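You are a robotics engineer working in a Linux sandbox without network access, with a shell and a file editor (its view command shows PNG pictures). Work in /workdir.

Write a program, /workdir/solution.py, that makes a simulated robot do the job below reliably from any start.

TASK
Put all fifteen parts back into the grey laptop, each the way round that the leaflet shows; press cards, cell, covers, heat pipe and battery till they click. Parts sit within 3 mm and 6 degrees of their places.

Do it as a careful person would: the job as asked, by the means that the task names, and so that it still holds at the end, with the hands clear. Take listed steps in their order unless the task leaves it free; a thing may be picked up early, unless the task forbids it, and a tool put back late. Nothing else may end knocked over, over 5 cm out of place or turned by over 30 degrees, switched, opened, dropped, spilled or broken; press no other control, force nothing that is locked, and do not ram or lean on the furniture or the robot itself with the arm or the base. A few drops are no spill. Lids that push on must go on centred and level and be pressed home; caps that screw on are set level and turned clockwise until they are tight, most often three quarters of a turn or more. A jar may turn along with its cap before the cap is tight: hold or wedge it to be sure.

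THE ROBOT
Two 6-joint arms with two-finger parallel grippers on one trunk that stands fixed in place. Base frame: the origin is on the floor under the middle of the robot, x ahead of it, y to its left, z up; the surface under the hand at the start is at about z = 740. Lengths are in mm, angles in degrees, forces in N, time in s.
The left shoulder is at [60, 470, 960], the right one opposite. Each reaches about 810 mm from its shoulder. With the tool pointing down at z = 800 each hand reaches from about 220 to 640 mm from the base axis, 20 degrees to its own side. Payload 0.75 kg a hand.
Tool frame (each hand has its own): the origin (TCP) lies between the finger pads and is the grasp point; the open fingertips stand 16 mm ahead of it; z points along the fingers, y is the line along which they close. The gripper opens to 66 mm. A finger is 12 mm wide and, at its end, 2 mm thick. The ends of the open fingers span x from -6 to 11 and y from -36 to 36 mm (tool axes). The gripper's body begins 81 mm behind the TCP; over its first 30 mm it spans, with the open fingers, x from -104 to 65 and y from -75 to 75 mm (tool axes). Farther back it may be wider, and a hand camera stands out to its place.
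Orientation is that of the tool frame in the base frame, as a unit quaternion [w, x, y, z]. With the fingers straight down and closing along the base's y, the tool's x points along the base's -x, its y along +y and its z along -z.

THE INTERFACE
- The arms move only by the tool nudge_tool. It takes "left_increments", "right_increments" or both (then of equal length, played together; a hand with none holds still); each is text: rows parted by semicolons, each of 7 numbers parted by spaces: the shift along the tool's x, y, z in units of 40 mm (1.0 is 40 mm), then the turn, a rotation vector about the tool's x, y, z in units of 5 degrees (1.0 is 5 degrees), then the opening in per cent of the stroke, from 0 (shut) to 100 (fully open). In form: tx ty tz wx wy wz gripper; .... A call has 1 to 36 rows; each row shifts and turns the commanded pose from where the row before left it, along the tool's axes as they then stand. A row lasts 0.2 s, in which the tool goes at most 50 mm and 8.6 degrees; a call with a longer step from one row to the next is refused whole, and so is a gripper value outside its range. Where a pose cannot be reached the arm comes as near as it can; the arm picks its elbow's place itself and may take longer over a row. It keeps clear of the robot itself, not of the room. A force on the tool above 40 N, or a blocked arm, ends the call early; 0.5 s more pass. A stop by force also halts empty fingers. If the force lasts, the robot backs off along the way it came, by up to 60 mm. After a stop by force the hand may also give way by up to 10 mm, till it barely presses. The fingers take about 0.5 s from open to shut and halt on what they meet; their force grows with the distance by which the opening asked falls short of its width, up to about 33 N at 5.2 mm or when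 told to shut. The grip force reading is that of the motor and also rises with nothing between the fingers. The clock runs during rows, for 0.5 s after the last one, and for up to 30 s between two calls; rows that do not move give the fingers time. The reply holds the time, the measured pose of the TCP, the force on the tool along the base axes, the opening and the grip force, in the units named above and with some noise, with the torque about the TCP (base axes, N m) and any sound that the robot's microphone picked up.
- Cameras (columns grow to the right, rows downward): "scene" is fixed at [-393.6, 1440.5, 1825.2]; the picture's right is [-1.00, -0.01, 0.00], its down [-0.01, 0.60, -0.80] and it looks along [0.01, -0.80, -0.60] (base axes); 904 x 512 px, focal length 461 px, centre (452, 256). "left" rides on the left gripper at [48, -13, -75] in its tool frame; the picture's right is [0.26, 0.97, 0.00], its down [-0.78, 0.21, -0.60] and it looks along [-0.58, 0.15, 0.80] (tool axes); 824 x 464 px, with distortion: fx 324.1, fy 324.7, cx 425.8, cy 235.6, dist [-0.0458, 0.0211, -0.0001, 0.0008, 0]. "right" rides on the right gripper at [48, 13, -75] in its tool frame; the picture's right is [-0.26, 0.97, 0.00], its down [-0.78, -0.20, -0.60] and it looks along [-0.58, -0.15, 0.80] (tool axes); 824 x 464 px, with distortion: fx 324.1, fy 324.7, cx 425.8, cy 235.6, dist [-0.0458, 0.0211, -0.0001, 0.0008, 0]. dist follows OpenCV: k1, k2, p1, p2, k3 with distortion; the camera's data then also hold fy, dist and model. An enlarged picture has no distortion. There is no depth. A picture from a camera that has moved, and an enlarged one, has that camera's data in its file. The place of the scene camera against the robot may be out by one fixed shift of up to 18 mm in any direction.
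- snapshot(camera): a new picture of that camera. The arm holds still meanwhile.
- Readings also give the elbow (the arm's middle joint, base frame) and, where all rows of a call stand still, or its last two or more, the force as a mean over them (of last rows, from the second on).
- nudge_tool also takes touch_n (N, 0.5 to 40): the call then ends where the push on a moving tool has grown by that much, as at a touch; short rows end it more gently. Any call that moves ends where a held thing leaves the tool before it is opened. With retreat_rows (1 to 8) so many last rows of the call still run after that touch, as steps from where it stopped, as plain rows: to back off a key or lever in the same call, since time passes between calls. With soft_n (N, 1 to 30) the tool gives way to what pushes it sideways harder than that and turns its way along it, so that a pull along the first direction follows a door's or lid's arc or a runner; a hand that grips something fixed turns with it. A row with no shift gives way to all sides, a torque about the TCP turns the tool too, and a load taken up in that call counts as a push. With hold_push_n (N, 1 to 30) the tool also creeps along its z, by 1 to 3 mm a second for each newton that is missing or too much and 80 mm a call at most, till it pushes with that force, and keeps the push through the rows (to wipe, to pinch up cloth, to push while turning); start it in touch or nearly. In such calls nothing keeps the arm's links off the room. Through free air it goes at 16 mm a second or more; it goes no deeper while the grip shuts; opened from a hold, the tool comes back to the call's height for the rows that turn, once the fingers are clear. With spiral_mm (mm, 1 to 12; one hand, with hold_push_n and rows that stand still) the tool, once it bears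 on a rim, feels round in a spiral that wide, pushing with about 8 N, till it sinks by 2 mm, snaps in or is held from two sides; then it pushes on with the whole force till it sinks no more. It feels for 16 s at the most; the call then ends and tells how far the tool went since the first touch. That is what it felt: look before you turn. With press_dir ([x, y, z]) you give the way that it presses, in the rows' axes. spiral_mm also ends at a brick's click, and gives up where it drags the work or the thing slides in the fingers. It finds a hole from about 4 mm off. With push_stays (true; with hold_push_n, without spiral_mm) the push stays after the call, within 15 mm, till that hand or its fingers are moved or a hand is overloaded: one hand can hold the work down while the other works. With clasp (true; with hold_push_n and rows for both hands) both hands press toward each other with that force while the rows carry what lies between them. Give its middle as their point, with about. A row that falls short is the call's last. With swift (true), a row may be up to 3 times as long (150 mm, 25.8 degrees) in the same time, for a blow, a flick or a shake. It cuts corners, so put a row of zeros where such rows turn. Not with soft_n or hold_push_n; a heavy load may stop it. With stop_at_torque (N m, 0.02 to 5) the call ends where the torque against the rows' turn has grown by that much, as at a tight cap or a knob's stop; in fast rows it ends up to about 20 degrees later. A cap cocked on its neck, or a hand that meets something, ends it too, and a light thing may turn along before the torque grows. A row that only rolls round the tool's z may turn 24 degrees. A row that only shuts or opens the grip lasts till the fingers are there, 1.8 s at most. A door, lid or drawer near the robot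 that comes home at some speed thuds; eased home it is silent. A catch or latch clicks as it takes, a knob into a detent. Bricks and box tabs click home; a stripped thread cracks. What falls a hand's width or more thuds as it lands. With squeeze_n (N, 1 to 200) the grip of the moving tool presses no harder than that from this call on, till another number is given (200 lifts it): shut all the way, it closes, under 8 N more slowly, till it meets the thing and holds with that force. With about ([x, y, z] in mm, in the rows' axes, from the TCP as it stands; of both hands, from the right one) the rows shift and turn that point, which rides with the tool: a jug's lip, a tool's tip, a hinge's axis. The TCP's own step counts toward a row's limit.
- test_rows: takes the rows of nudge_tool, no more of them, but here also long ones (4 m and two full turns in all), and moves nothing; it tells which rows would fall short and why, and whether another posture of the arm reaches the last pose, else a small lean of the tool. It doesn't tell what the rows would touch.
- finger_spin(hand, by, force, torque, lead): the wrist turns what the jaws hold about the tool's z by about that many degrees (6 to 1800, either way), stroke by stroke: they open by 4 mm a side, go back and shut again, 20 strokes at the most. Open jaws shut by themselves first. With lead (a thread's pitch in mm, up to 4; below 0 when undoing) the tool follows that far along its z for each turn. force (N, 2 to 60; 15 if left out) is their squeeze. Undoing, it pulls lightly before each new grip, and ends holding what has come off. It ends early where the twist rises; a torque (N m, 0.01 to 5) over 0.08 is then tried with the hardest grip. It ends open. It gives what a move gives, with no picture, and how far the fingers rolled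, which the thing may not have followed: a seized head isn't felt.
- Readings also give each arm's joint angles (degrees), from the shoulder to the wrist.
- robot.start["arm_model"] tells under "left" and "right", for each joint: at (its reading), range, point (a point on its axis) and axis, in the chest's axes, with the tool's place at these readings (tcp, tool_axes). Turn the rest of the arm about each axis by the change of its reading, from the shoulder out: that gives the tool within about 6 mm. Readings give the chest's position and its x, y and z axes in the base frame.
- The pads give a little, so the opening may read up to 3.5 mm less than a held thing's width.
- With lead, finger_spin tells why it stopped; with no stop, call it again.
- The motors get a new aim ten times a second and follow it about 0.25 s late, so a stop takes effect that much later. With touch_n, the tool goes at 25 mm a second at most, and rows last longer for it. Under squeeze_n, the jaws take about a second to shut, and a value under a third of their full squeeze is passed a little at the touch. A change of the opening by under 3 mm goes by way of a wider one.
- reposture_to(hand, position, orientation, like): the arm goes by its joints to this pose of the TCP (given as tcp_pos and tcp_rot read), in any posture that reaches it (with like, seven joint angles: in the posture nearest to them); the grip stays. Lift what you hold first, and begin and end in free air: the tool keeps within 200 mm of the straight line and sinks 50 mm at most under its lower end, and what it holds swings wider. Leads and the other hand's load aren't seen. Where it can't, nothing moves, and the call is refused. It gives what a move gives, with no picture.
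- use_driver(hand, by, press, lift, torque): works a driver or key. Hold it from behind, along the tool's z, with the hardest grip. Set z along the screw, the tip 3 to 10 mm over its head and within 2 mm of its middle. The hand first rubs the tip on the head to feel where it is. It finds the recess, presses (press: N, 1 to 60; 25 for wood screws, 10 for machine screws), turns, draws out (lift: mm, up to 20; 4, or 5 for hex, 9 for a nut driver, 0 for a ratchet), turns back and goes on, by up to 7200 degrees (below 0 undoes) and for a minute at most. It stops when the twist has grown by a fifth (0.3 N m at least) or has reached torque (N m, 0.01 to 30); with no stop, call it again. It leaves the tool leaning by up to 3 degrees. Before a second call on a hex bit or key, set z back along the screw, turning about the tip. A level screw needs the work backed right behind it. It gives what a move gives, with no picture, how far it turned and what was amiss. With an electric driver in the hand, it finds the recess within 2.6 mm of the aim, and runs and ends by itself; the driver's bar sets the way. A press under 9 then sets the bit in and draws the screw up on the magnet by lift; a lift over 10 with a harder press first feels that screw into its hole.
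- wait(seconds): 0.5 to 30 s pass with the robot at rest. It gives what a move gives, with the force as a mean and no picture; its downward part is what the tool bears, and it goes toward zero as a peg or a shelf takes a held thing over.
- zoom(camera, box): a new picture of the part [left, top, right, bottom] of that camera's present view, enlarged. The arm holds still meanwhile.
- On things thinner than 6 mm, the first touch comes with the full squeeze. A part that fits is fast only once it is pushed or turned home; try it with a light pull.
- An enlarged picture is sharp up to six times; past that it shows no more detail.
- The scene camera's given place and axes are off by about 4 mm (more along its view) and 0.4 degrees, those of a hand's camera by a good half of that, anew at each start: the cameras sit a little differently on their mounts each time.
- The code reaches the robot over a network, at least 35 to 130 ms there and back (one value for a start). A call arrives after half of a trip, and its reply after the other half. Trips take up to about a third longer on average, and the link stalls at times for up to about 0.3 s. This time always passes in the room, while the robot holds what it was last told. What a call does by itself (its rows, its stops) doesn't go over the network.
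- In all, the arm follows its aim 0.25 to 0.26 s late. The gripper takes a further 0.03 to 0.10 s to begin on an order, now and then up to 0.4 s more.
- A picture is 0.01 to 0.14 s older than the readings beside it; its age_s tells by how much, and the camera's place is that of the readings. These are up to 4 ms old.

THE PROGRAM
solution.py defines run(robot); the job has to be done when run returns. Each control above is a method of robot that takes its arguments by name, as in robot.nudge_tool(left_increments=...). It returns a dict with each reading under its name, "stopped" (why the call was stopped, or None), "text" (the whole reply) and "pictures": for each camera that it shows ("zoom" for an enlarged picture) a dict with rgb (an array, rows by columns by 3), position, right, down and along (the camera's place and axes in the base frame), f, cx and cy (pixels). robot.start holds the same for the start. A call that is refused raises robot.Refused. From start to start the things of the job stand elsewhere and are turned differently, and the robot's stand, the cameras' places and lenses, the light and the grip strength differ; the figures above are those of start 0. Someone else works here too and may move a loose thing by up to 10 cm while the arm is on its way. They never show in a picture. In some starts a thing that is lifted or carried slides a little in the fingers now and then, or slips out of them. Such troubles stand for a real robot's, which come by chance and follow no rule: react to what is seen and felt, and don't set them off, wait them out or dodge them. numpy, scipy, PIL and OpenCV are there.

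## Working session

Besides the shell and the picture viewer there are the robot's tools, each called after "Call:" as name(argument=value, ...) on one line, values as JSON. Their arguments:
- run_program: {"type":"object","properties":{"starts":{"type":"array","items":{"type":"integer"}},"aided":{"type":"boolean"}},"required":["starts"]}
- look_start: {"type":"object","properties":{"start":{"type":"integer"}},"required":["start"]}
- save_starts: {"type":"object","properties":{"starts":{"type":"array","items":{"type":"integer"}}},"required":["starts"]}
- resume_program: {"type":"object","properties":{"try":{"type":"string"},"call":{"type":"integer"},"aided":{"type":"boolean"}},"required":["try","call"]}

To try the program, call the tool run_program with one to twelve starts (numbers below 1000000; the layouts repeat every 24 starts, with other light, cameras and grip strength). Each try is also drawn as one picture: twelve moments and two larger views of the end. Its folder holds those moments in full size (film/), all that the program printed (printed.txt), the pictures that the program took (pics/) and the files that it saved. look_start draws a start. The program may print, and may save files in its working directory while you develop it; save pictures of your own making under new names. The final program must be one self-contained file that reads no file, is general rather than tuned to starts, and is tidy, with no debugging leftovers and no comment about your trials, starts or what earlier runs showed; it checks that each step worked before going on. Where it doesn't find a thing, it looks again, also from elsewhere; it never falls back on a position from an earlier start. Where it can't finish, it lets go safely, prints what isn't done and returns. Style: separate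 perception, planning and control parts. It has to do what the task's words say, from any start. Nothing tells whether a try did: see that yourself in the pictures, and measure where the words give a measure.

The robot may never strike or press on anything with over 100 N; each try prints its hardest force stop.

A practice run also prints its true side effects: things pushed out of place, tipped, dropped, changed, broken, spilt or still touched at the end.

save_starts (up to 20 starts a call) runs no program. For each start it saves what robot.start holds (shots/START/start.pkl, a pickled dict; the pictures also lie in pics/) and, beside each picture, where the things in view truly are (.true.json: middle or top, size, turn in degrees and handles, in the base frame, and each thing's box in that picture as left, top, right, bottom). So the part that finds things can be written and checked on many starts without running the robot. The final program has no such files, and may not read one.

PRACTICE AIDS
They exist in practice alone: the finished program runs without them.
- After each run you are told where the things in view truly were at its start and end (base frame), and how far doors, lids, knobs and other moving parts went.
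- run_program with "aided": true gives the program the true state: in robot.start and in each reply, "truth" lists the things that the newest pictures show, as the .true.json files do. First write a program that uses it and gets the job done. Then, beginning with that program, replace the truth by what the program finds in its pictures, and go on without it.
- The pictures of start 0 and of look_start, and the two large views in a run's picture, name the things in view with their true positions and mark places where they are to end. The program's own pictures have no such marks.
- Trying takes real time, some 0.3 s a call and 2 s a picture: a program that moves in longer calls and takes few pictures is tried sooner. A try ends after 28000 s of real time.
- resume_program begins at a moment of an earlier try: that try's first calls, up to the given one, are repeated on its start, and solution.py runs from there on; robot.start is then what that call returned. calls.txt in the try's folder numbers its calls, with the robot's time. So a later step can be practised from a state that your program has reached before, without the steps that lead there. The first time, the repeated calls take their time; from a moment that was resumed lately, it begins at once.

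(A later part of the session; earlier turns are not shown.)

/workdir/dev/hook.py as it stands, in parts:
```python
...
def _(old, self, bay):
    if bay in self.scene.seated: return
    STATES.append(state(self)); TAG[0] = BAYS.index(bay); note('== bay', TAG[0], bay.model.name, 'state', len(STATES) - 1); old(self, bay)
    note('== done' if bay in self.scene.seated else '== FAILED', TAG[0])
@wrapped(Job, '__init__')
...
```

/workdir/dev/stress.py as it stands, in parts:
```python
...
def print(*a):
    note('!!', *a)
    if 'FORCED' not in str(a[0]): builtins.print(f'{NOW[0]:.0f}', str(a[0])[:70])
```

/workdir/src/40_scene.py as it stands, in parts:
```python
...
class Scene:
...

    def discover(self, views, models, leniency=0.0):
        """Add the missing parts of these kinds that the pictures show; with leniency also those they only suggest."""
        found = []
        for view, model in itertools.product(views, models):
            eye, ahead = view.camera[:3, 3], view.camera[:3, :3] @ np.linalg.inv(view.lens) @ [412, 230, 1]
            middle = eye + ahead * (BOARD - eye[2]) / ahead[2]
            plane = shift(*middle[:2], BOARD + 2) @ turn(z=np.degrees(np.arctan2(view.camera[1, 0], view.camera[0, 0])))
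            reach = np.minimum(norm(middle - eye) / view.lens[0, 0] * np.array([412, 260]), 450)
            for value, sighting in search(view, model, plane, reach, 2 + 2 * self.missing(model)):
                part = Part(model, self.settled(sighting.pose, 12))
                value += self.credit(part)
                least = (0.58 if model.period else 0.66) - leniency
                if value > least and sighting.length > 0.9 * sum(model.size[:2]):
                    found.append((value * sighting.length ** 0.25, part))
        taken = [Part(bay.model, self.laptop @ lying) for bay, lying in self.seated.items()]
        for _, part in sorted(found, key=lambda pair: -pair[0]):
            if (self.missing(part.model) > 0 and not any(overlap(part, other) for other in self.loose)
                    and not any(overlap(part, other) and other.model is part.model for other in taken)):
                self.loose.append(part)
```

Call:
run_program(starts=[48,49,50,52,53,55,61,62,63,65,68,71], aided=true)

```text
start 48: the program ran to its end; ended at 988 s after 661 calls; force stops 0; side effects: none; picture: runs/026_start48/film.png
truly, at the start (base frame, mm): laptop touchpad middle [382.0, 434.0, 754.0], turned -91.0 degrees; laptop speaker middle [296.0, 396.0, 750.0], turned 62.0 degrees; laptop speaker middle [657.0, -291.0, 745.0], turned -160.0 degrees; cooling fan middle [700.0, 305.0, 744.0], turned 60.0 degrees; cooling fan middle [536.0, -216.0, 749.0], turned -114.0 degrees; green memory module middle [373.0, -243.0, 754.0], turned -85.0 degrees; green memory module middle [378.0, -347.0, 754.0], turned -89.0 degrees; black drive card middle [462.0, 435.0, 754.0], turned -89.0 degrees; white wireless card middle [527.0, 296.0, 754.0],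 turned -91.0 degrees; clock cell middle [528.0, 361.0, 754.0], turned -91.0 degrees; red port board middle [533.0, -288.0, 756.0], turned -84.0 degrees; copper heat pipe middle [266.0, -1.0, 754.0], turned -86.0 degrees; blue heat spreader middle [460.0, 322.0, 754.0], turned -93.0 degrees; perforated shield middle [268.0, -264.0, 749.0], turned 80.0 degrees; slim battery middle [306.0, 293.0, 749.0], turned 164.0 degrees; pipe rest middle [272.0, -1.0, 747.0], turned -86.0 degrees
truly, at the end (base frame, mm): laptop touchpad middle [375.0, 31.0, 751.0], turned -90.0 degrees; laptop speaker middle [372.0, 167.0, 754.0], turned 90.0 degrees; laptop speaker middle [372.0, -105.0, 754.0], turned 90.0 degrees; cooling fan middle [510.0, 150.0, 753.0], turned -89.0 degrees; cooling fan middle [510.0, -90.0, 753.0], turned -90.0 degrees; black drive card middle [429.0, 134.0, 755.0], turned -90.0 degrees; white wireless card middle [429.0, -16.0, 755.0], turned -90.0 degrees; clock cell middle [429.0, 44.0, 755.0], turned 81.0 degrees; red port board middle [435.0, -111.0, 758.0], turned -90.0 degrees; copper heat pipe middle [529.0, 30.0, 755.0], turned -90.0 degrees; blue heat spreader middle [429.0, 138.0, 760.0], turned -90.0 degrees; perforated shield middle [473.0, 30.0, 755.0], turned -90.0 degrees; slim battery middle [375.0, 30.0, 759.0], turned -90.0 degrees; wide parts board middle [416.0, 378.0, 746.0], turned -91.0 degrees; narrow parts board middle [410.0, -293.0, 746.0], turned -87.0 degrees; touchpad bracket middle [365.0, -830.0, 756.0], turned -92.0 degrees
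625 clock cell: the fingers missed the clock cell
836 heat pipe: stopped in row 9 (right hand): the held thing left the tool
988 all fifteen parts are fitted

start 49: the program ran to its end; ended at 2321 s after 1187 calls; force stops 0; side effects: none; picture: runs/026_start49/film.png
truly, at the start (base frame, mm): laptop touchpad middle [415.0, 360.0, 754.0], turned -90.0 degrees; laptop speaker middle [490.0, 493.0, 745.0], turned 114.0 degrees; laptop speaker middle [507.0, -519.0, 745.0], turned -114.0 degrees; cooling fan middle [698.0, 292.0, 744.0], turned -64.0 degrees; cooling fan middle [606.0, -256.0, 749.0], turned 176.0 degrees; green memory module middle [426.0, -272.0, 754.0], turned -89.0 degrees; green memory module middle [424.0, -376.0, 754.0], turned -93.0 degrees; black drive card middle [495.0, 363.0, 754.0], turned -88.0 degrees; white wireless card middle [562.0, 225.0, 754.0], turned -90.0 degrees; clock cell middle [562.0, 290.0, 754.0], turned -90.0 degrees; red port board middle [582.0, -328.0, 756.0], turned -88.0 degrees; copper heat pipe middle [311.0, -5.0, 754.0], turned -91.0 degrees; blue heat spreader middle [495.0, 250.0, 754.0], turned -92.0 degrees; perforated shield middle [299.0, -367.0, 749.0], turned 72.0 degrees; slim battery middle [343.0, 212.0, 749.0], turned -9.0 degrees; wide parts board middle [450.0, 305.0, 746.0], turned -90.0 degrees
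truly, at the end (base frame, mm): laptop touchpad middle [425.0, -21.0, 751.0], turned -90.0 degrees; laptop speaker middle [423.0, 116.0, 754.0], turned 90.0 degrees; laptop speaker middle [423.0, -156.0, 754.0], turned -91.0 degrees; cooling fan middle [655.0, 166.0, 744.0], turned -61.0 degrees; cooling fan middle [561.0, -141.0, 753.0], turned -90.0 degrees; black drive card middle [480.0, 83.0, 755.0], turned -90.0 degrees; white wireless card middle [479.0, -67.0, 755.0], turned -90.0 degrees; clock cell middle [479.0, -7.0, 755.0], turned 161.0 degrees; red port board middle [485.0, -162.0, 758.0], turned -90.0 degrees; copper heat pipe middle [311.0, -5.0, 754.0], turned -91.0 degrees; blue heat spreader middle [480.0, 87.0, 760.0], turned 90.0 degrees; perforated shield middle [523.0, -21.0, 755.0], turned -90.0 degrees; slim battery middle [425.0, -20.0, 759.0], turned -90.0 degrees; folded blue t-shirt middle [475.0, 793.0, 769.0], turned -89.0 degrees; narrow parts board middle [458.0, -325.0, 746.0], turned -91.0 degrees; folded grey t-shirt middle [471.0, 783.0, 749.0], turned -91.0 degrees
379 fan: the fan or its bay is out of reach
498 fan: the fan or its bay is out of reach
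620 fan: the fan or its bay is out of reach
741 fan: the fan or its bay is out of reach
861 fan: the fan or its bay is out of reach
988 fan: the fan or its bay is out of reach
1118 fan: the fan or its bay is out of reach
1244 fan: the fan or its bay is out of reach
1804 wireless card: the fingers missed the wireless card
2291 no fan is in sight
2321 not fitted: fan, heat pipe

start 50: the program ran to its end; ended at 2428 s after 1167 calls; force stops 0; side effects: none; picture: runs/026_start50/film.png
truly, at the start (base frame, mm): laptop touchpad middle [457.0, 340.0, 754.0], turned -91.0 degrees; laptop speaker middle [702.0, 227.0, 745.0], turned -92.0 degrees; laptop speaker middle [511.0, -511.0, 748.0], turned -98.0 degrees; cooling fan middle [432.0, 239.0, 749.0], turned -166.0 degrees; cooling fan middle [672.0, -315.0, 749.0], turned -47.0 degrees; green memory module middle [477.0, -342.0, 754.0], turned -86.0 degrees; green memory module middle [479.0, -446.0, 754.0], turned -90.0 degrees; black drive card middle [537.0, 341.0, 754.0], turned -89.0 degrees; white wireless card middle [600.0, 202.0, 754.0], turned -91.0 degrees; clock cell middle [602.0, 267.0, 754.0], turned -91.0 degrees; red port board middle [635.0, -390.0, 756.0], turned -85.0 degrees; copper heat pipe middle [357.0, -25.0, 754.0], turned -98.0 degrees; blue heat spreader middle [534.0, 228.0, 754.0], turned -93.0 degrees; perforated shield middle [387.0, -489.0, 749.0], turned -114.0 degrees; slim battery middle [339.0, 302.0, 749.0], turned 77.0 degrees; wide parts board middle [490.0, 284.0, 746.0], turned -91.0 degrees
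truly, at the end (base frame, mm): laptop touchpad middle [437.0, -60.0, 751.0], turned -93.0 degrees; laptop speaker middle [442.0, 76.0, 754.0], turned -93.0 degrees; laptop speaker middle [428.0, -196.0, 754.0], turned -93.0 degrees; cooling fan middle [579.0, 52.0, 753.0], turned -93.0 degrees; cooling fan middle [567.0, -187.0, 753.0], turned -93.0 degrees; green memory module middle [537.0, -27.0, 755.0], turned -93.0 degrees; green memory module middle [522.0, -191.0, 754.0], turned -98.0 degrees; black drive card middle [576.0, 248.0, 747.0], turned -92.0 degrees; white wireless card middle [488.0, -109.0, 755.0], turned -93.0 degrees; clock cell middle [491.0, -49.0, 755.0], turned -117.0 degrees; red port board middle [575.0, -270.0, 744.0], turned 166.0 degrees; copper heat pipe middle [591.0, -69.0, 755.0], turned -94.0 degrees; blue heat spreader middle [548.0, 227.0, 751.0], turned -91.0 degrees; perforated shield middle [386.0, -489.0, 749.0], turned -113.0 degrees; slim battery middle [437.0, -60.0, 759.0], turned -93.0 degrees; narrow parts board middle [509.0, -393.0, 746.0], turned -88.0 degrees
474 memory module: the memory module is no longer where it was
497 memory module: the memory module is no longer where it was
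516 memory module: the memory module is no longer where it was
560 port board: the laptop is not where it should be
562 port board: the laptop is not where it should be
564 port board: the laptop is not where it should be
564 putting the port board back
718 no port board is in sight
1075 drive card: the drive card is no longer where it was
1110 drive card: the drive card is no longer where it was
1146 drive card: the drive card is no longer where it was
1289 drive card: the drive card is no longer where it was
1447 drive card: the drive card is no longer where it was
1494 drive card: the drive card is no longer where it was
1674 drive card: the drive card is no longer where it was
1826 no drive card is in sight
1998 memory module: the memory module is no longer where it was
2021 memory module: the memory module is no longer where it was
2045 memory module: the memory module is no longer where it was
2067 memory module: the memory module is no longer where it was
2235 no port board is in sight
2401 no drive card is in sight
2428 not fitted: memory module, port board, drive card, shield, heat spread

start 52: the program ran to its end; ended at 1873 s after 1222 calls; force stops 8, the hardest at 42 N; side effects: none; picture: runs/026_start52/film.png
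truly, at the start (base frame, mm): laptop touchpad middle [495.0, 434.0, 754.0], turned -88.0 degrees; laptop speaker middle [744.0, 447.0, 745.0], turned 139.0 degrees; laptop speaker middle [650.0, -430.0, 750.0], turned 73.0 degrees; cooling fan middle [511.0, 285.0, 749.0], turned -25.0 degrees; cooling fan middle [639.0, -326.0, 749.0], turned -176.0 degrees; green memory module middle [577.0, -279.0, 754.0], turned -84.0 degrees; green memory module middle [585.0, -383.0, 754.0], turned -88.0 degrees; black drive card middle [575.0, 440.0, 754.0], turned -86.0 degrees; white wireless card middle [647.0, 305.0, 754.0], turned -88.0 degrees; clock cell middle [644.0, 370.0, 754.0], turned -88.0 degrees; red port board middle [737.0, -319.0, 756.0], turned -83.0 degrees; copper heat pipe middle [406.0, 33.0, 754.0], turned -96.0 degrees; blue heat spreader middle [579.0, 327.0, 754.0], turned -90.0 degrees; perforated shield middle [468.0, -413.0, 749.0], turned 64.0 degrees; slim battery middle [412.0, 375.0, 749.0], turned -88.0 degrees; touchpad bracket middle [515.0, -830.0, 756.0], turned -92.0 degrees
truly, at the end (base frame, mm): laptop touchpad middle [502.0, 88.0, 751.0], turned -87.0 degrees; laptop speaker middle [492.0, 224.0, 754.0], turned 93.0 degrees; laptop speaker middle [507.0, -48.0, 754.0], turned 93.0 degrees; cooling fan middle [630.0, 215.0, 753.0], turned -87.0 degrees; cooling fan middle [645.0, -24.0, 753.0], turned -87.0 degrees; black drive card middle [550.0, 195.0, 755.0], turned -87.0 degrees; white wireless card middle [558.0, 45.0, 755.0], turned -88.0 degrees; clock cell middle [539.0, 115.0, 755.0], turned -118.0 degrees; red port board middle [569.0, -49.0, 758.0], turned -87.0 degrees; copper heat pipe middle [655.0, 97.0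, 755.0], turned -87.0 degrees; blue heat spreader middle [549.0, 199.0, 760.0], turned 93.0 degrees; perforated shield middle [599.0, 94.0, 755.0], turned -87.0 degrees; slim battery middle [502.0, 88.0, 759.0], turned -87.0 degrees; wide parts board middle [516.0, 387.0, 746.0], turned -87.0 degrees; touchpad bracket middle [515.0, -830.0, 756.0], turned -92.0 degrees; narrow parts board middle [613.0, -329.0, 746.0], turned -86.0 degrees
44 looking round: stopped in row 4 (left hand): the force on the tool pas
615 port board: the fingers missed the port board
634 port board: the fingers missed the port board
749 clock cell: the fingers missed the clock cell
968 clock cell: stopped in row 4 (left hand): the held thing left the tool
1053 clock cell: stopped in row 2 (left hand): the force on the tool passed
1073 drive card: the laptop is not where it should be
1075 drive card: the laptop is not where it should be
1077 drive card: the laptop is not where it should be
1079 putting the drive card back
1156 shield: stopped in row 8 (right hand): the force on the tool passed it
1299 shield: the shield is no longer where it was
1431 heat spreader: the heat spreader is no longer where it was
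1602 looking round: stopped in row 3 (left hand): the force on the tool pas
1638 battery: stopped in row 2 (left hand): the force on the tool passed it
1699 clock cell: the clock cell or its bay is out of reach
1715 clock cell: the clock cell is no longer where it was
1721 clock cell: the clock cell or its bay is out of reach
1724 clock cell: the clock cell or its bay is out of reach
1738 clock cell: the clock cell or its bay is out of reach
1775 clock cell: stopped in row 2 (left hand): the force on the tool passed
1805 clock cell: stopped in row 2 (left hand): the force on the tool passed
1834 clock cell: stopped in row 2 (left hand): the force on the tool passed
1868 clock cell: the clock cell is no longer where it was
1873 not fitted: clock cell

start 53: the program ran to its end; ended at 1191 s after 761 calls; force stops 0; side effects: none; picture: runs/026_start53/film.png
truly, at the start (base frame, mm): laptop touchpad middle [473.0, 365.0, 754.0], turned -90.0 degrees; laptop speaker middle [754.0, 303.0, 745.0], turned -106.0 degrees; laptop speaker middle [558.0, -441.0, 750.0], turned -28.0 degrees; cooling fan middle [472.0, 245.0, 749.0], turned -86.0 degrees; cooling fan middle [584.0, -355.0, 749.0], turned 19.0 degrees; green memory module middle [505.0, -281.0, 754.0], turned -92.0 degrees; green memory module middle [498.0, -385.0, 754.0], turned -96.0 degrees; black drive card middle [553.0, 367.0, 754.0], turned -88.0 degrees; white wireless card middle [619.0, 229.0, 754.0], turned -90.0 degrees; clock cell middle [620.0, 294.0, 754.0], turned -90.0 degrees; red port board middle [658.0, -345.0, 756.0], turned -91.0 degrees; copper heat pipe middle [354.0, 29.0, 754.0], turned -90.0 degrees; blue heat spreader middle [552.0, 254.0, 754.0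], turned -92.0 degrees; perforated shield middle [418.0, -362.0, 749.0], turned -101.0 degrees; slim battery middle [378.0, 365.0, 749.0], turned -95.0 degrees; wide parts board middle [508.0, 309.0, 746.0], turned -90.0 degrees
truly, at the end (base frame, mm): laptop touchpad middle [449.0, -46.0, 751.0], turned -89.0 degrees; laptop speaker middle [444.0, 91.0, 754.0], turned -89.0 degrees; laptop speaker middle [449.0, -182.0, 754.0], turned -89.0 degrees; cooling fan middle [583.0, 77.0, 753.0], turned -89.0 degrees; cooling fan middle [587.0, -163.0, 753.0], turned -89.0 degrees; black drive card middle [501.0, 60.0, 755.0], turned -89.0 degrees; white wireless card middle [504.0, -90.0, 755.0], turned -89.0 degrees; clock cell middle [503.0, -30.0, 755.0], turned -37.0 degrees; red port board middle [512.0, -185.0, 758.0], turned -89.0 degrees; copper heat pipe middle [603.0, -43.0, 755.0], turned -89.0 degrees; blue heat spreader middle [501.0, 64.0, 760.0], turned 91.0 degrees; perforated shield middle [547.0, -44.0, 755.0], turned 91.0 degrees; slim battery middle [449.0, -45.0, 759.0], turned -89.0 degrees; folded blue t-shirt middle [525.0, 793.0, 769.0], turned -89.0 degrees; wide parts board middle [503.0, 306.0, 746.0], turned -92.0 degrees; narrow parts board middle [534.0, -335.0, 746.0], turned -94.0 degrees
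584 wireless card: stopped in row 18 (left hand): the held thing left the 
1137 battery: stopped in row 9 (left hand): the held thing left the tool; t
1191 all fifteen parts are fitted

start 55: the program ran to its end; ended at 1185 s after 756 calls; force stops 4, the hardest at 40 N; side effects: none; picture: runs/026_start55/film.png
truly, at the start (base frame, mm): laptop touchpad middle [404.0, 529.0, 754.0], turned -95.0 degrees; laptop speaker middle [613.0, 540.0, 749.0], turned 107.0 degrees; laptop speaker middle [473.0, -200.0, 750.0], turned -176.0 degrees; cooling fan middle [596.0, 355.0, 748.0], turned -130.0 degrees; cooling fan middle [415.0, -342.0, 744.0], turned 75.0 degrees; green memory module middle [368.0, -133.0, 754.0], turned -88.0 degrees; green memory module middle [368.0, -237.0, 754.0], turned -92.0 degrees; black drive card middle [484.0, 525.0, 754.0], turned -93.0 degrees; white wireless card middle [538.0, 381.0, 754.0], turned -95.0 degrees; clock cell middle [544.0, 446.0, 754.0], turned -95.0 degrees; red port board middle [525.0, -185.0, 756.0], turned -87.0 degrees; copper heat pipe middle [267.0, 139.0, 754.0], turned -97.0 degrees; blue heat spreader middle [474.0, 412.0, 754.0], turned -97.0 degrees; perforated shield middle [273.0, -155.0, 749.0], turned -64.0 degrees; slim battery middle [314.0, 482.0, 749.0], turned -95.0 degrees; pipe rest middle [273.0, 138.0, 747.0], turned -97.0 degrees
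truly, at the end (base frame, mm): laptop touchpad middle [375.0, 130.0, 751.0], turned -90.0 degrees; laptop speaker middle [373.0, 266.0, 754.0], turned -90.0 degrees; laptop speaker middle [372.0, -6.0, 754.0], turned 90.0 degrees; cooling fan middle [511.0, 250.0, 753.0], turned -90.0 degrees; cooling fan middle [511.0, 10.0, 753.0], turned -90.0 degrees; green memory module middle [473.0, 169.0, 755.0], turned -90.0 degrees; black drive card middle [429.0, 234.0, 755.0], turned -90.0 degrees; white wireless card middle [429.0, 84.0, 755.0], turned -90.0 degrees; clock cell middle [429.0, 144.0, 755.0], turned 167.0 degrees; red port board middle [435.0, -11.0, 758.0], turned -90.0 degrees; copper heat pipe middle [529.0, 130.0, 755.0], turned -90.0 degrees; blue heat spreader middle [429.0, 238.0, 760.0], turned 90.0 degrees; perforated shield middle [473.0, 130.0, 755.0], turned -90.0 degrees; slim battery middle [375.0, 130.0, 759.0], turned -90.0 degrees; wide parts board middle [434.0, 471.0, 746.0], turned -95.0 degrees; touchpad bracket middle [365.0, -730.0, 756.0], turned -92.0 degrees
623 clock cell: stopped in row 5 (left hand): the force on the tool passed
660 clock cell: stopped in row 5 (left hand): the force on the tool passed
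705 clock cell: stopped in row 5 (left hand): the force on the tool passed
758 clock cell: stopped in row 3 (left hand): the force on the tool passed
1184 all fifteen parts are fitted

start 61: the program ran to its end; ended at 2632 s after 1343 calls; force stops 1, the hardest at 40 N; side effects: none; picture: runs/026_start61/film.png
truly, at the start (base frame, mm): laptop touchpad middle [453.0, 506.0, 754.0], turned -90.0 degrees; laptop speaker middle [637.0, 632.0, 745.0], turned 19.0 degrees; laptop speaker middle [558.0, -276.0, 750.0], turned 158.0 degrees; cooling fan middle [448.0, 409.0, 749.0], turned 168.0 degrees; cooling fan middle [662.0, -313.0, 749.0], turned -86.0 degrees; green memory module middle [516.0, -140.0, 754.0], turned -92.0 degrees; green memory module middle [508.0, -244.0, 754.0], turned -96.0 degrees; black drive card middle [533.0, 509.0, 754.0], turned -88.0 degrees; white wireless card middle [599.0, 370.0, 754.0], turned -90.0 degrees; clock cell middle [599.0, 435.0, 754.0], turned -90.0 degrees; red port board middle [668.0, -204.0, 756.0], turned -91.0 degrees; copper heat pipe middle [349.0, 117.0, 754.0], turned -93.0 degrees; blue heat spreader middle [532.0, 396.0, 754.0], turned -92.0 degrees; perforated shield middle [435.0, -155.0, 749.0], turned 97.0 degrees; slim battery middle [346.0, 431.0, 749.0], turned 106.0 degrees; pipe rest middle [355.0, 116.0, 747.0], turned -93.0 degrees
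truly, at the end (base frame, mm): laptop touchpad middle [452.0, 154.0, 751.0], turned -90.0 degrees; laptop speaker middle [451.0, 290.0, 754.0], turned 90.0 degrees; laptop speaker middle [449.0, 18.0, 754.0], turned 90.0 degrees; cooling fan middle [588.0, 273.0, 753.0], turned -90.0 degrees; cooling fan middle [587.0, 34.0, 753.0], turned -90.0 degrees; black drive card middle [560.0, 462.0, 747.0], turned -95.0 degrees; white wireless card middle [505.0, 108.0, 755.0], turned -92.0 degrees; clock cell middle [506.0, 168.0, 755.0], turned -131.0 degrees; red port board middle [511.0, 13.0, 758.0], turned -90.0 degrees; copper heat pipe middle [606.0, 154.0, 755.0], turned -90.0 degrees; blue heat spreader middle [532.0, 396.0, 754.0], turned -88.0 degrees; perforated shield middle [550.0, 154.0, 755.0], turned 90.0 degrees; slim battery middle [452.0, 154.0, 759.0], turned -90.0 degrees; wide parts board middle [488.0, 451.0, 746.0], turned -90.0 degrees; touchpad bracket middle [465.0, -730.0, 756.0], turned -92.0 degrees; parts board middle [510.0, -730.0, 746.0], turned -90.0 degrees
461 memory module: the fingers missed the memory module
933 drive card: the drive card is no longer where it was
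1073 drive card: the drive card is no longer where it was
1231 drive card: the drive card is no longer where it was
1355 no drive card is in sight
1490 heat pipe: stopped in row 2 (left hand): the force on the tool passed 
1568 battery: the battery or its bay is out of reach
1572 battery: the battery or its bay is out of reach
1575 battery: the battery or its bay is out of reach
1579 battery: the battery or its bay is out of reach
1583 battery: the battery or its bay is out of reach
1586 battery: the battery or its bay is out of reach
1710 battery: the battery or its bay is out of reach
1860 battery: the battery or its bay is out of reach
2041 drive card: the drive card is no longer where it was
2176 drive card: the drive card is no longer where it was
2299 drive card: the drive card is no longer where it was
2423 drive card: the drive card is no longer where it was
2545 no drive card is in sight
2545 battery: the battery or its bay is out of reach
2571 battery: the battery or its bay is out of reach
2574 battery: the battery or its bay is out of reach
2578 battery: the battery or its bay is out of reach
2632 not fitted: drive card, heat spreader

start 62: the program ran to its end; ended at 1165 s after 767 calls; force stops 0; side effects: none; picture: runs/026_start62/film.png
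truly, at the start (base frame, mm): laptop touchpad middle [465.0, 360.0, 754.0], turned -90.0 degrees; laptop speaker middle [587.0, 471.0, 745.0], turned -85.0 degrees; laptop speaker middle [478.0, -497.0, 748.0], turned -144.0 degrees; cooling fan middle [664.0, 236.0, 749.0], turned 2.0 degrees; cooling fan middle [582.0, -460.0, 749.0], turned 179.0 degrees; green memory module middle [489.0, -314.0, 754.0], turned -91.0 degrees; green memory module middle [484.0, -418.0, 754.0], turned -95.0 degrees; black drive card middle [545.0, 363.0, 754.0], turned -88.0 degrees; white wireless card middle [612.0, 225.0, 754.0], turned -90.0 degrees; clock cell middle [612.0, 290.0, 754.0], turned -90.0 degrees; red port board middle [643.0, -374.0, 756.0], turned -90.0 degrees; copper heat pipe middle [355.0, -36.0, 754.0], turned -95.0 degrees; blue heat spreader middle [545.0, 250.0, 754.0], turned -92.0 degrees; perforated shield middle [364.0, -290.0, 749.0], turned -75.0 degrees; slim battery middle [344.0, 263.0, 749.0], turned -89.0 degrees; wide parts board middle [500.0, 305.0, 746.0], turned -90.0 degrees
truly, at the end (base frame, mm): laptop touchpad middle [473.0, 14.0, 751.0], turned -85.0 degrees; laptop speaker middle [460.0, 150.0, 754.0], turned 95.0 degrees; laptop speaker middle [482.0, -121.0, 754.0], turned -85.0 degrees; cooling fan middle [599.0, 145.0, 753.0], turned -86.0 degrees; cooling fan middle [618.0, -94.0, 753.0], turned -85.0 degrees; black drive card middle [519.0, 122.0, 755.0], turned -85.0 degrees; white wireless card middle [531.0, -27.0, 755.0], turned -86.0 degrees; clock cell middle [526.0, 32.0, 755.0], turned 161.0 degrees; red port board middle [546.0, -78.0, 758.0], turned 147.0 degrees; copper heat pipe middle [627.0, 27.0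, 755.0], turned -85.0 degrees; blue heat spreader middle [518.0, 126.0, 760.0], turned -85.0 degrees; perforated shield middle [571.0, 22.0, 755.0], turned -86.0 degrees; slim battery middle [473.0, 14.0, 759.0], turned -85.0 degrees; narrow parts board middle [522.0, -367.0, 746.0], turned -94.0 degrees; wide parts board middle [499.0, 311.0, 746.0], turned -88.0 degrees; folded blue t-shirt middle [525.0, 793.0, 769.0], turned -89.0 degrees
133 speaker: refused: the rows must be a list of 1 to 36 entries
137 backing off: row 18 (row 18: joint 6 at its end (1 is at the shoulder)
798 shield: refused: the rows must be a list of 1 to 36 entries
803 backing off: row 15 (row 15: joint 6 at its end (1 is at the shoulder)
819 shield: the shield is not where it should be
821 shield: the shield is not where it should be
821 putting the shield back
954 heat pipe: stopped in row 8 (left hand): the held thing left the tool;
1020 heat pipe: stopped in row 9 (left hand): the held thing left the tool;
1165 all fifteen parts are fitted

start 63: the program ran to its end; ended at 2855 s after 1322 calls; force stops 0; side effects: none; picture: runs/026_start63/film.png
truly, at the start (base frame, mm): laptop touchpad middle [415.0, 460.0, 754.0], turned -90.0 degrees; laptop speaker middle [679.0, 346.0, 745.0], turned 78.0 degrees; laptop speaker middle [287.0, -264.0, 748.0], turned -143.0 degrees; cooling fan middle [399.0, 306.0, 749.0], turned -19.0 degrees; cooling fan middle [562.0, -165.0, 749.0], turned -124.0 degrees; green memory module middle [422.0, -227.0, 754.0], turned -77.0 degrees; black drive card middle [495.0, 463.0, 754.0], turned -88.0 degrees; white wireless card middle [562.0, 325.0, 754.0], turned -90.0 degrees; clock cell middle [562.0, 390.0, 754.0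], turned -90.0 degrees; red port board middle [586.0, -247.0, 756.0], turned -76.0 degrees; copper heat pipe middle [314.0, 94.0, 754.0], turned -88.0 degrees; blue heat spreader middle [495.0, 350.0, 754.0], turned -92.0 degrees; perforated shield middle [586.0, -348.0, 749.0], turned 156.0 degrees; slim battery middle [282.0, 457.0, 748.0], turned -87.0 degrees; pipe rest middle [320.0, 94.0, 747.0], turned -88.0 degrees; grey laptop middle [498.0, 80.0, 750.0], turned -90.0 degrees
truly, at the end (base frame, mm): laptop touchpad middle [428.0, 79.0, 751.0], turned -89.0 degrees; laptop speaker middle [424.0, 215.0, 754.0], turned -89.0 degrees; cooling fan middle [562.0, 201.0, 753.0], turned -89.0 degrees; green memory module middle [526.0, 119.0, 755.0], turned -89.0 degrees; black drive card middle [481.0, 184.0, 755.0], turned -89.0 degrees; white wireless card middle [483.0, 34.0, 755.0], turned -89.0 degrees; clock cell middle [482.0, 94.0, 755.0], turned 95.0 degrees; copper heat pipe middle [582.0, 81.0, 755.0], turned -88.0 degrees; blue heat spreader middle [481.0, 188.0, 760.0], turned -90.0 degrees; perforated shield middle [605.0, -123.0, 748.0], turned 15.0 degrees; slim battery middle [428.0, 79.0, 759.0], turned -89.0 degrees; wide parts board middle [450.0, 405.0, 746.0], turned -90.0 degrees; touchpad bracket middle [415.0, -780.0, 756.0], turned -92.0 degrees; parts board middle [460.0, -780.0, 746.0], turned -90.0 degrees; green touchpad middle [505.0, -780.0, 754.0], turned -87.0 degrees; narrow parts board middle [463.0, -271.0, 746.0], turned -79.0 degrees
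392 memory module: the fingers missed the memory module
596 port board: the fingers missed the port board
724 no port board is in sight
843 clock cell: the fingers missed the clock cell
1224 shield: the shield is not where it should be
1401 shield: the shield is no longer where it was
1544 shield: the shield or its bay is out of reach
1720 no shield is in sight
2097 no port board is in sight
2320 shield: the shield is no longer where it was
2505 shield: the shield is not where it should be
2644 shield: the shield or its bay is out of reach
2826 no shield is in sight
2855 not fitted: port board, shield

start 65: the program ran to its end; ended at 1205 s after 718 calls; force stops 0; side effects: none; picture: runs/026_start65/film.png
truly, at the start (base frame, mm): laptop touchpad middle [409.0, 300.0, 754.0], turned -93.0 degrees; laptop speaker middle [551.0, 423.0, 745.0], turned 158.0 degrees; laptop speaker middle [394.0, -566.0, 745.0], turned -56.0 degrees; cooling fan middle [414.0, 461.0, 744.0], turned -126.0 degrees; cooling fan middle [533.0, -512.0, 747.0], turned 12.0 degrees; green memory module middle [438.0, -320.0, 754.0], turned -91.0 degrees; green memory module middle [433.0, -424.0, 754.0], turned -95.0 degrees; black drive card middle [489.0, 299.0, 754.0], turned -91.0 degrees; white wireless card middle [549.0, 158.0, 754.0], turned -93.0 degrees; clock cell middle [553.0, 223.0, 754.0], turned -93.0 degrees; copper heat pipe middle [287.0, -45.0, 754.0], turned -88.0 degrees; blue heat spreader middle [484.0, 186.0, 754.0], turned -95.0 degrees; perforated shield middle [301.0, -300.0, 747.0], turned -101.0 degrees; slim battery middle [316.0, 256.0, 749.0], turned 74.0 degrees; pipe rest middle [293.0, -45.0, 747.0], turned -88.0 degrees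; grey laptop middle [498.0, -70.0, 750.0], turned -90.0 degrees
truly, at the end (base frame, mm): laptop touchpad middle [425.0, -69.0, 751.0], turned -90.0 degrees; laptop speaker middle [423.0, 67.0, 754.0], turned -90.0 degrees; laptop speaker middle [423.0, -205.0, 754.0], turned -90.0 degrees; cooling fan middle [561.0, 51.0, 753.0], turned -90.0 degrees; cooling fan middle [560.0, -190.0, 753.0], turned -90.0 degrees; black drive card middle [479.0, 35.0, 755.0], turned -90.0 degrees; white wireless card middle [479.0, -115.0, 755.0], turned -91.0 degrees; clock cell middle [479.0, -55.0, 755.0], turned 158.0 degrees; red port board middle [485.0, -210.0, 758.0], turned -91.0 degrees; copper heat pipe middle [579.0, -69.0, 755.0], turned -90.0 degrees; blue heat spreader middle [479.0, 39.0, 760.0], turned 90.0 degrees; perforated shield middle [523.0, -69.0, 755.0], turned 90.0 degrees; slim battery middle [425.0, -69.0, 759.0], turned -90.0 degrees; folded blue t-shirt middle [475.0, 743.0, 769.0], turned -89.0 degrees; folded grey t-shirt middle [471.0, 733.0, 749.0], turned -91.0 degrees; narrow parts board middle [468.0, -374.0, 746.0], turned -93.0 degrees
396 no fan is in sight
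489 port board: the port board is no longer where it was
591 no port board is in sight
642 wireless card: stopped in row 4 (left hand): the held thing left the t
704 wireless card: the fingers missed the wireless card
1052 fan: stopped in row 16 (right hand): the held thing left the tool; the
1205 all fifteen parts are fitted

start 68: the program ran to its end; ended at 1300 s after 792 calls; force stops 1, the hardest at 40 N; side effects: none; picture: runs/026_start68/film.png
truly, at the start (base frame, mm): laptop touchpad middle [373.0, 412.0, 754.0], turned -77.0 degrees; laptop speaker middle [539.0, 493.0, 750.0], turned -90.0 degrees; laptop speaker middle [458.0, -256.0, 750.0], turned 155.0 degrees; cooling fan middle [394.0, 307.0, 749.0], turned 28.0 degrees; cooling fan middle [451.0, -458.0, 748.0], turned -179.0 degrees; green memory module middle [388.0, -285.0, 754.0], turned -88.0 degrees; green memory module middle [388.0, -389.0, 754.0], turned -92.0 degrees; black drive card middle [450.0, 433.0, 754.0], turned -75.0 degrees; white wireless card middle [546.0, 313.0, 754.0], turned -77.0 degrees; clock cell middle [532.0, 377.0, 754.0], turned -77.0 degrees; red port board middle [545.0, -338.0, 756.0], turned -87.0 degrees; copper heat pipe middle [265.0, 6.0, 754.0], turned -91.0 degrees; blue heat spreader middle [475.0, 323.0, 754.0], turned -79.0 degrees; perforated shield middle [257.0, -377.0, 748.0], turned 82.0 degrees; slim battery middle [302.0, 340.0, 749.0], turned -77.0 degrees; pipe rest middle [271.0, 6.0, 747.0], turned -91.0 degrees
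truly, at the end (base frame, mm): laptop touchpad middle [375.0, 30.0, 751.0], turned -90.0 degrees; laptop speaker middle [373.0, 166.0, 754.0], turned 90.0 degrees; laptop speaker middle [373.0, -106.0, 754.0], turned 90.0 degrees; cooling fan middle [511.0, 150.0, 753.0], turned -90.0 degrees; cooling fan middle [511.0, -90.0, 753.0], turned -90.0 degrees; black drive card middle [429.0, 134.0, 755.0], turned -90.0 degrees; white wireless card middle [429.0, -16.0, 755.0], turned -91.0 degrees; clock cell middle [429.0, 44.0, 755.0], turned -7.0 degrees; red port board middle [435.0, -111.0, 758.0], turned -90.0 degrees; copper heat pipe middle [529.0, 30.0, 755.0], turned -90.0 degrees; blue heat spreader middle [429.0, 138.0, 760.0], turned -90.0 degrees; perforated shield middle [473.0, 30.0, 755.0], turned -90.0 degrees; slim battery middle [375.0, 30.0, 759.0], turned -90.0 degrees; wide parts board middle [420.0, 366.0, 746.0], turned -77.0 degrees; narrow parts board middle [420.0, -337.0, 746.0], turned -90.0 degrees; folded blue t-shirt middle [425.0, 843.0, 769.0], turned -89.0 degrees
22 looking round: stopped in row 3 (right hand): the force on the tool pa
480 no fan is in sight
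610 port board: the port board is no longer where it was
701 no port board is in sight
1300 all fifteen parts are fitted

start 71: the program ran to its end; ended at 983 s after 655 calls; force stops 0; side effects: none; picture: runs/026_start71/film.png
truly, at the start (base frame, mm): laptop touchpad middle [469.0, 406.0, 754.0], turned -89.0 degrees; laptop speaker middle [764.0, 440.0, 745.0], turned -12.0 degrees; laptop speaker middle [350.0, -207.0, 750.0], turned 94.0 degrees; cooling fan middle [432.0, 281.0, 749.0], turned -93.0 degrees; cooling fan middle [753.0, -311.0, 744.0], turned -29.0 degrees; green memory module middle [459.0, -224.0, 754.0], turned -86.0 degrees; green memory module middle [462.0, -328.0, 754.0], turned -90.0 degrees; black drive card middle [549.0, 410.0, 754.0], turned -87.0 degrees; white wireless card middle [618.0, 272.0, 754.0], turned -89.0 degrees; clock cell middle [617.0, 337.0, 754.0], turned -89.0 degrees; red port board middle [617.0, -271.0, 756.0], turned -85.0 degrees; copper heat pipe middle [366.0, 33.0, 754.0], turned -89.0 degrees; blue heat spreader middle [550.0, 297.0, 754.0], turned -91.0 degrees; perforated shield middle [363.0, -354.0, 749.0], turned -42.0 degrees; slim battery middle [336.0, 394.0, 749.0], turned -85.0 degrees; pipe rest middle [372.0, 33.0, 747.0], turned -89.0 degrees
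truly, at the end (base frame, mm): laptop touchpad middle [448.0, 58.0, 751.0], turned -90.0 degrees; laptop speaker middle [448.0, 194.0, 754.0], turned -91.0 degrees; laptop speaker middle [444.0, -79.0, 754.0], turned -91.0 degrees; cooling fan middle [586.0, 176.0, 753.0], turned -91.0 degrees; cooling fan middle [582.0, -64.0, 753.0], turned -91.0 degrees; black drive card middle [503.0, 161.0, 755.0], turned -91.0 degrees; white wireless card middle [501.0, 11.0, 755.0], turned -91.0 degrees; clock cell middle [502.0, 71.0, 755.0], turned -119.0 degrees; red port board middle [506.0, -84.0, 758.0], turned -91.0 degrees; copper heat pipe middle [602.0, 56.0, 755.0], turned -90.0 degrees; blue heat spreader middle [503.0, 165.0, 760.0], turned 89.0 degrees; perforated shield middle [546.0, 56.0, 755.0], turned -91.0 degrees; slim battery middle [448.0, 58.0, 759.0], turned -91.0 degrees; wide parts board middle [505.0, 351.0, 746.0], turned -89.0 degrees; narrow parts board middle [490.0, -275.0, 746.0], turned -89.0 degrees; folded blue t-shirt middle [525.0, 843.0, 769.0], turned -89.0 degrees
464 memory module: the memory module is no longer where it was
983 all fifteen parts are fitted
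```

```bash
cd /workdir; cat > dev/drops.py <<'EOF'
"drops.py RUN: each drop, how the part then lay, and how long the bay took"
import sys,glob,re
for f in sorted(glob.glob(f'/workdir/runs/{sys.argv[1]}_start*/notes.txt')):
    out=[]; cur=None
    for l in open(f):
        t=float(l.split()[0])
        if 'FORCED' in l and 'hand at' in l:
            cur=dict(t=t,name=l.split('FORCED ')[1].split(' hand')[0],hand=np_ if 0 else [float(x) for x in re.findall(r'-?\d+\.',l.split('->')[1])],ev='',truth=None,end=None); out.append(cur)
        elif cur and cur['end'] is None:
            if 'TRUTH' in l and cur['truth'] is None:
                c=eval(l[l.index('[('):]); cur['truth']=min(c,key=lambda x:(x[0][0]-cur['hand'][0])**2+(x[0][1]-cur['hand'][1])**2)
            elif 'discover' in l: cur['ev']+='d'
            elif 'PICK' in l: cur['ev']+='P'
            elif 'STROKE' in l: cur['ev']+='S'
            elif '!!' in l and 'FORCED' not in l: cur['ev']+='!'
            elif '== done' in l or '== FAILED' in l: cur['end']=(l.split()[3],round(t-cur['t']))
    for c in out:
        ev=re.sub(r'd{3,}',lambda m:f'd{len(m.group())}',c['ev']); tr=c['truth']
        if len(sys.argv)>2 or not (c['end'] and c['end'][0]=='done' and '!' not in ev and len(ev)<5 and tr and tr[2]<30):
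            print(f.split('start')[1][:-10],f"{c['t']:5.0f}",c['name'][:9].ljust(9),'z',int(c['hand'][2]),tr and (*map(int,tr[0]),int(tr[1]),'tilt',tr[2]),c['end'],ev[:50])
    print('  ',len(out),'drops')
EOF
python dev/drops.py 026
```

```text
   8 drops
49   267 fan       z 816 (655, 166, 744, -61, 'tilt', 180) ('FAILED', 977) d26!d26!d26!d26!d26!d26!d26!d26!
49  1779 wireless  z 795 (558, 168, 742, -139, 'tilt', 0) ('done', 64) dP!dP
   7 drops
50   452 memory mo z 797 (551, -180, 757, -88, 'tilt', 17) ('FAILED', 88) dS!dSP!dSP!dSP
50   599 port boar z 814 (575, -270, 744, 166, 'tilt', 178) ('FAILED', 119) d26!
50   971 drive car z 792 (576, 248, 747, -92, 'tilt', 180) ('FAILED', 855) d21P!d7P!d7P!d26P!d26P!d6P!d26P!d26!
   8 drops
52   733 clock cel z 799 (635, 296, 751, -125, 'tilt', 25) None dP!dPPPP!dP
52  1031 clock cel z 800 (544, 76, 757, -127, 'tilt', 159) ('FAILED', 25) dP!
52  1258 shield    z 898 (607, 34, 761, 65, 'tilt', 3) ('done', 170) dPSP!dPP
52  1621 battery   z 806 (415, 366, 749, -86, 'tilt', 0) ('done', 66) dP!dP
   10 drops
53  1098 battery   z 796 (376, 365, 749, -96, 'tilt', 0) None dP
53  1119 battery   z 805 (427, 314, 753, -94, 'tilt', 7) ('done', 57) dP!dP
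   14 drops
55   604 clock cel z 808 (501, 243, 760, -53, 'tilt', 0) ('done', 243) d3P!ddP!ddP!ddP!d12P
   7 drops
61   805 drive car z 805 (560, 462, 747, -95, 'tilt', 180) ('FAILED', 550) d26P!d26P!d26P!d26!
61  1449 heat pipe z 799 (394, 100, 755, -92, 'tilt', 18) ('done', 89) d6PP!dPP
61  1562 battery   z 824 (416, 349, 756, 166, 'tilt', 7) ('FAILED', 298) d!d!d!d!d!d!d26!d26!
   9 drops
62   202 speaker   z 822 (513, -312, 755, -3, 'tilt', 25) None dP
62   986 heat pipe z 818 (478, -33, 761, -91, 'tilt', 12) ('done', 90) ddPPP!dPPP
   8 drops
63   580 port boar z 804 (493, -62, 759, -91, 'tilt', 5) ('FAILED', 144) dP!d26!
63   817 clock cel z 806 (523, 201, 753, -5, 'tilt', 0) ('done', 73) dP!dP
63   993 shield    z 840 (596, -276, 753, 145, 'tilt', 10) None dPP
63  1036 shield    z 886 (605, -123, 748, 15, 'tilt', 171) ('FAILED', 684) d26P!d26P!d26!d26!
63  1860 battery   z 808 (410, 350, 753, -92, 'tilt', 3) None dP
   13 drops
65   264 fan       z 806 (547, -495, 748, 7, 'tilt', 7) None dP
65   293 fan       z 812 (585, -354, 757, 145, 'tilt', 13) ('FAILED', 103) d26!
65   681 wireless  z 786 (485, -114, 757, -90, 'tilt', 7) ('done', 60) dP!dP
   5 drops
68   380 fan       z 803 (524, -320, 758, -130, 'tilt', 17) ('FAILED', 99) d26!
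   8 drops
71   434 memory mo z 805 (448, -27, 756, -91, 'tilt', 0) ('done', 75) dSP!dP
   10 drops
```

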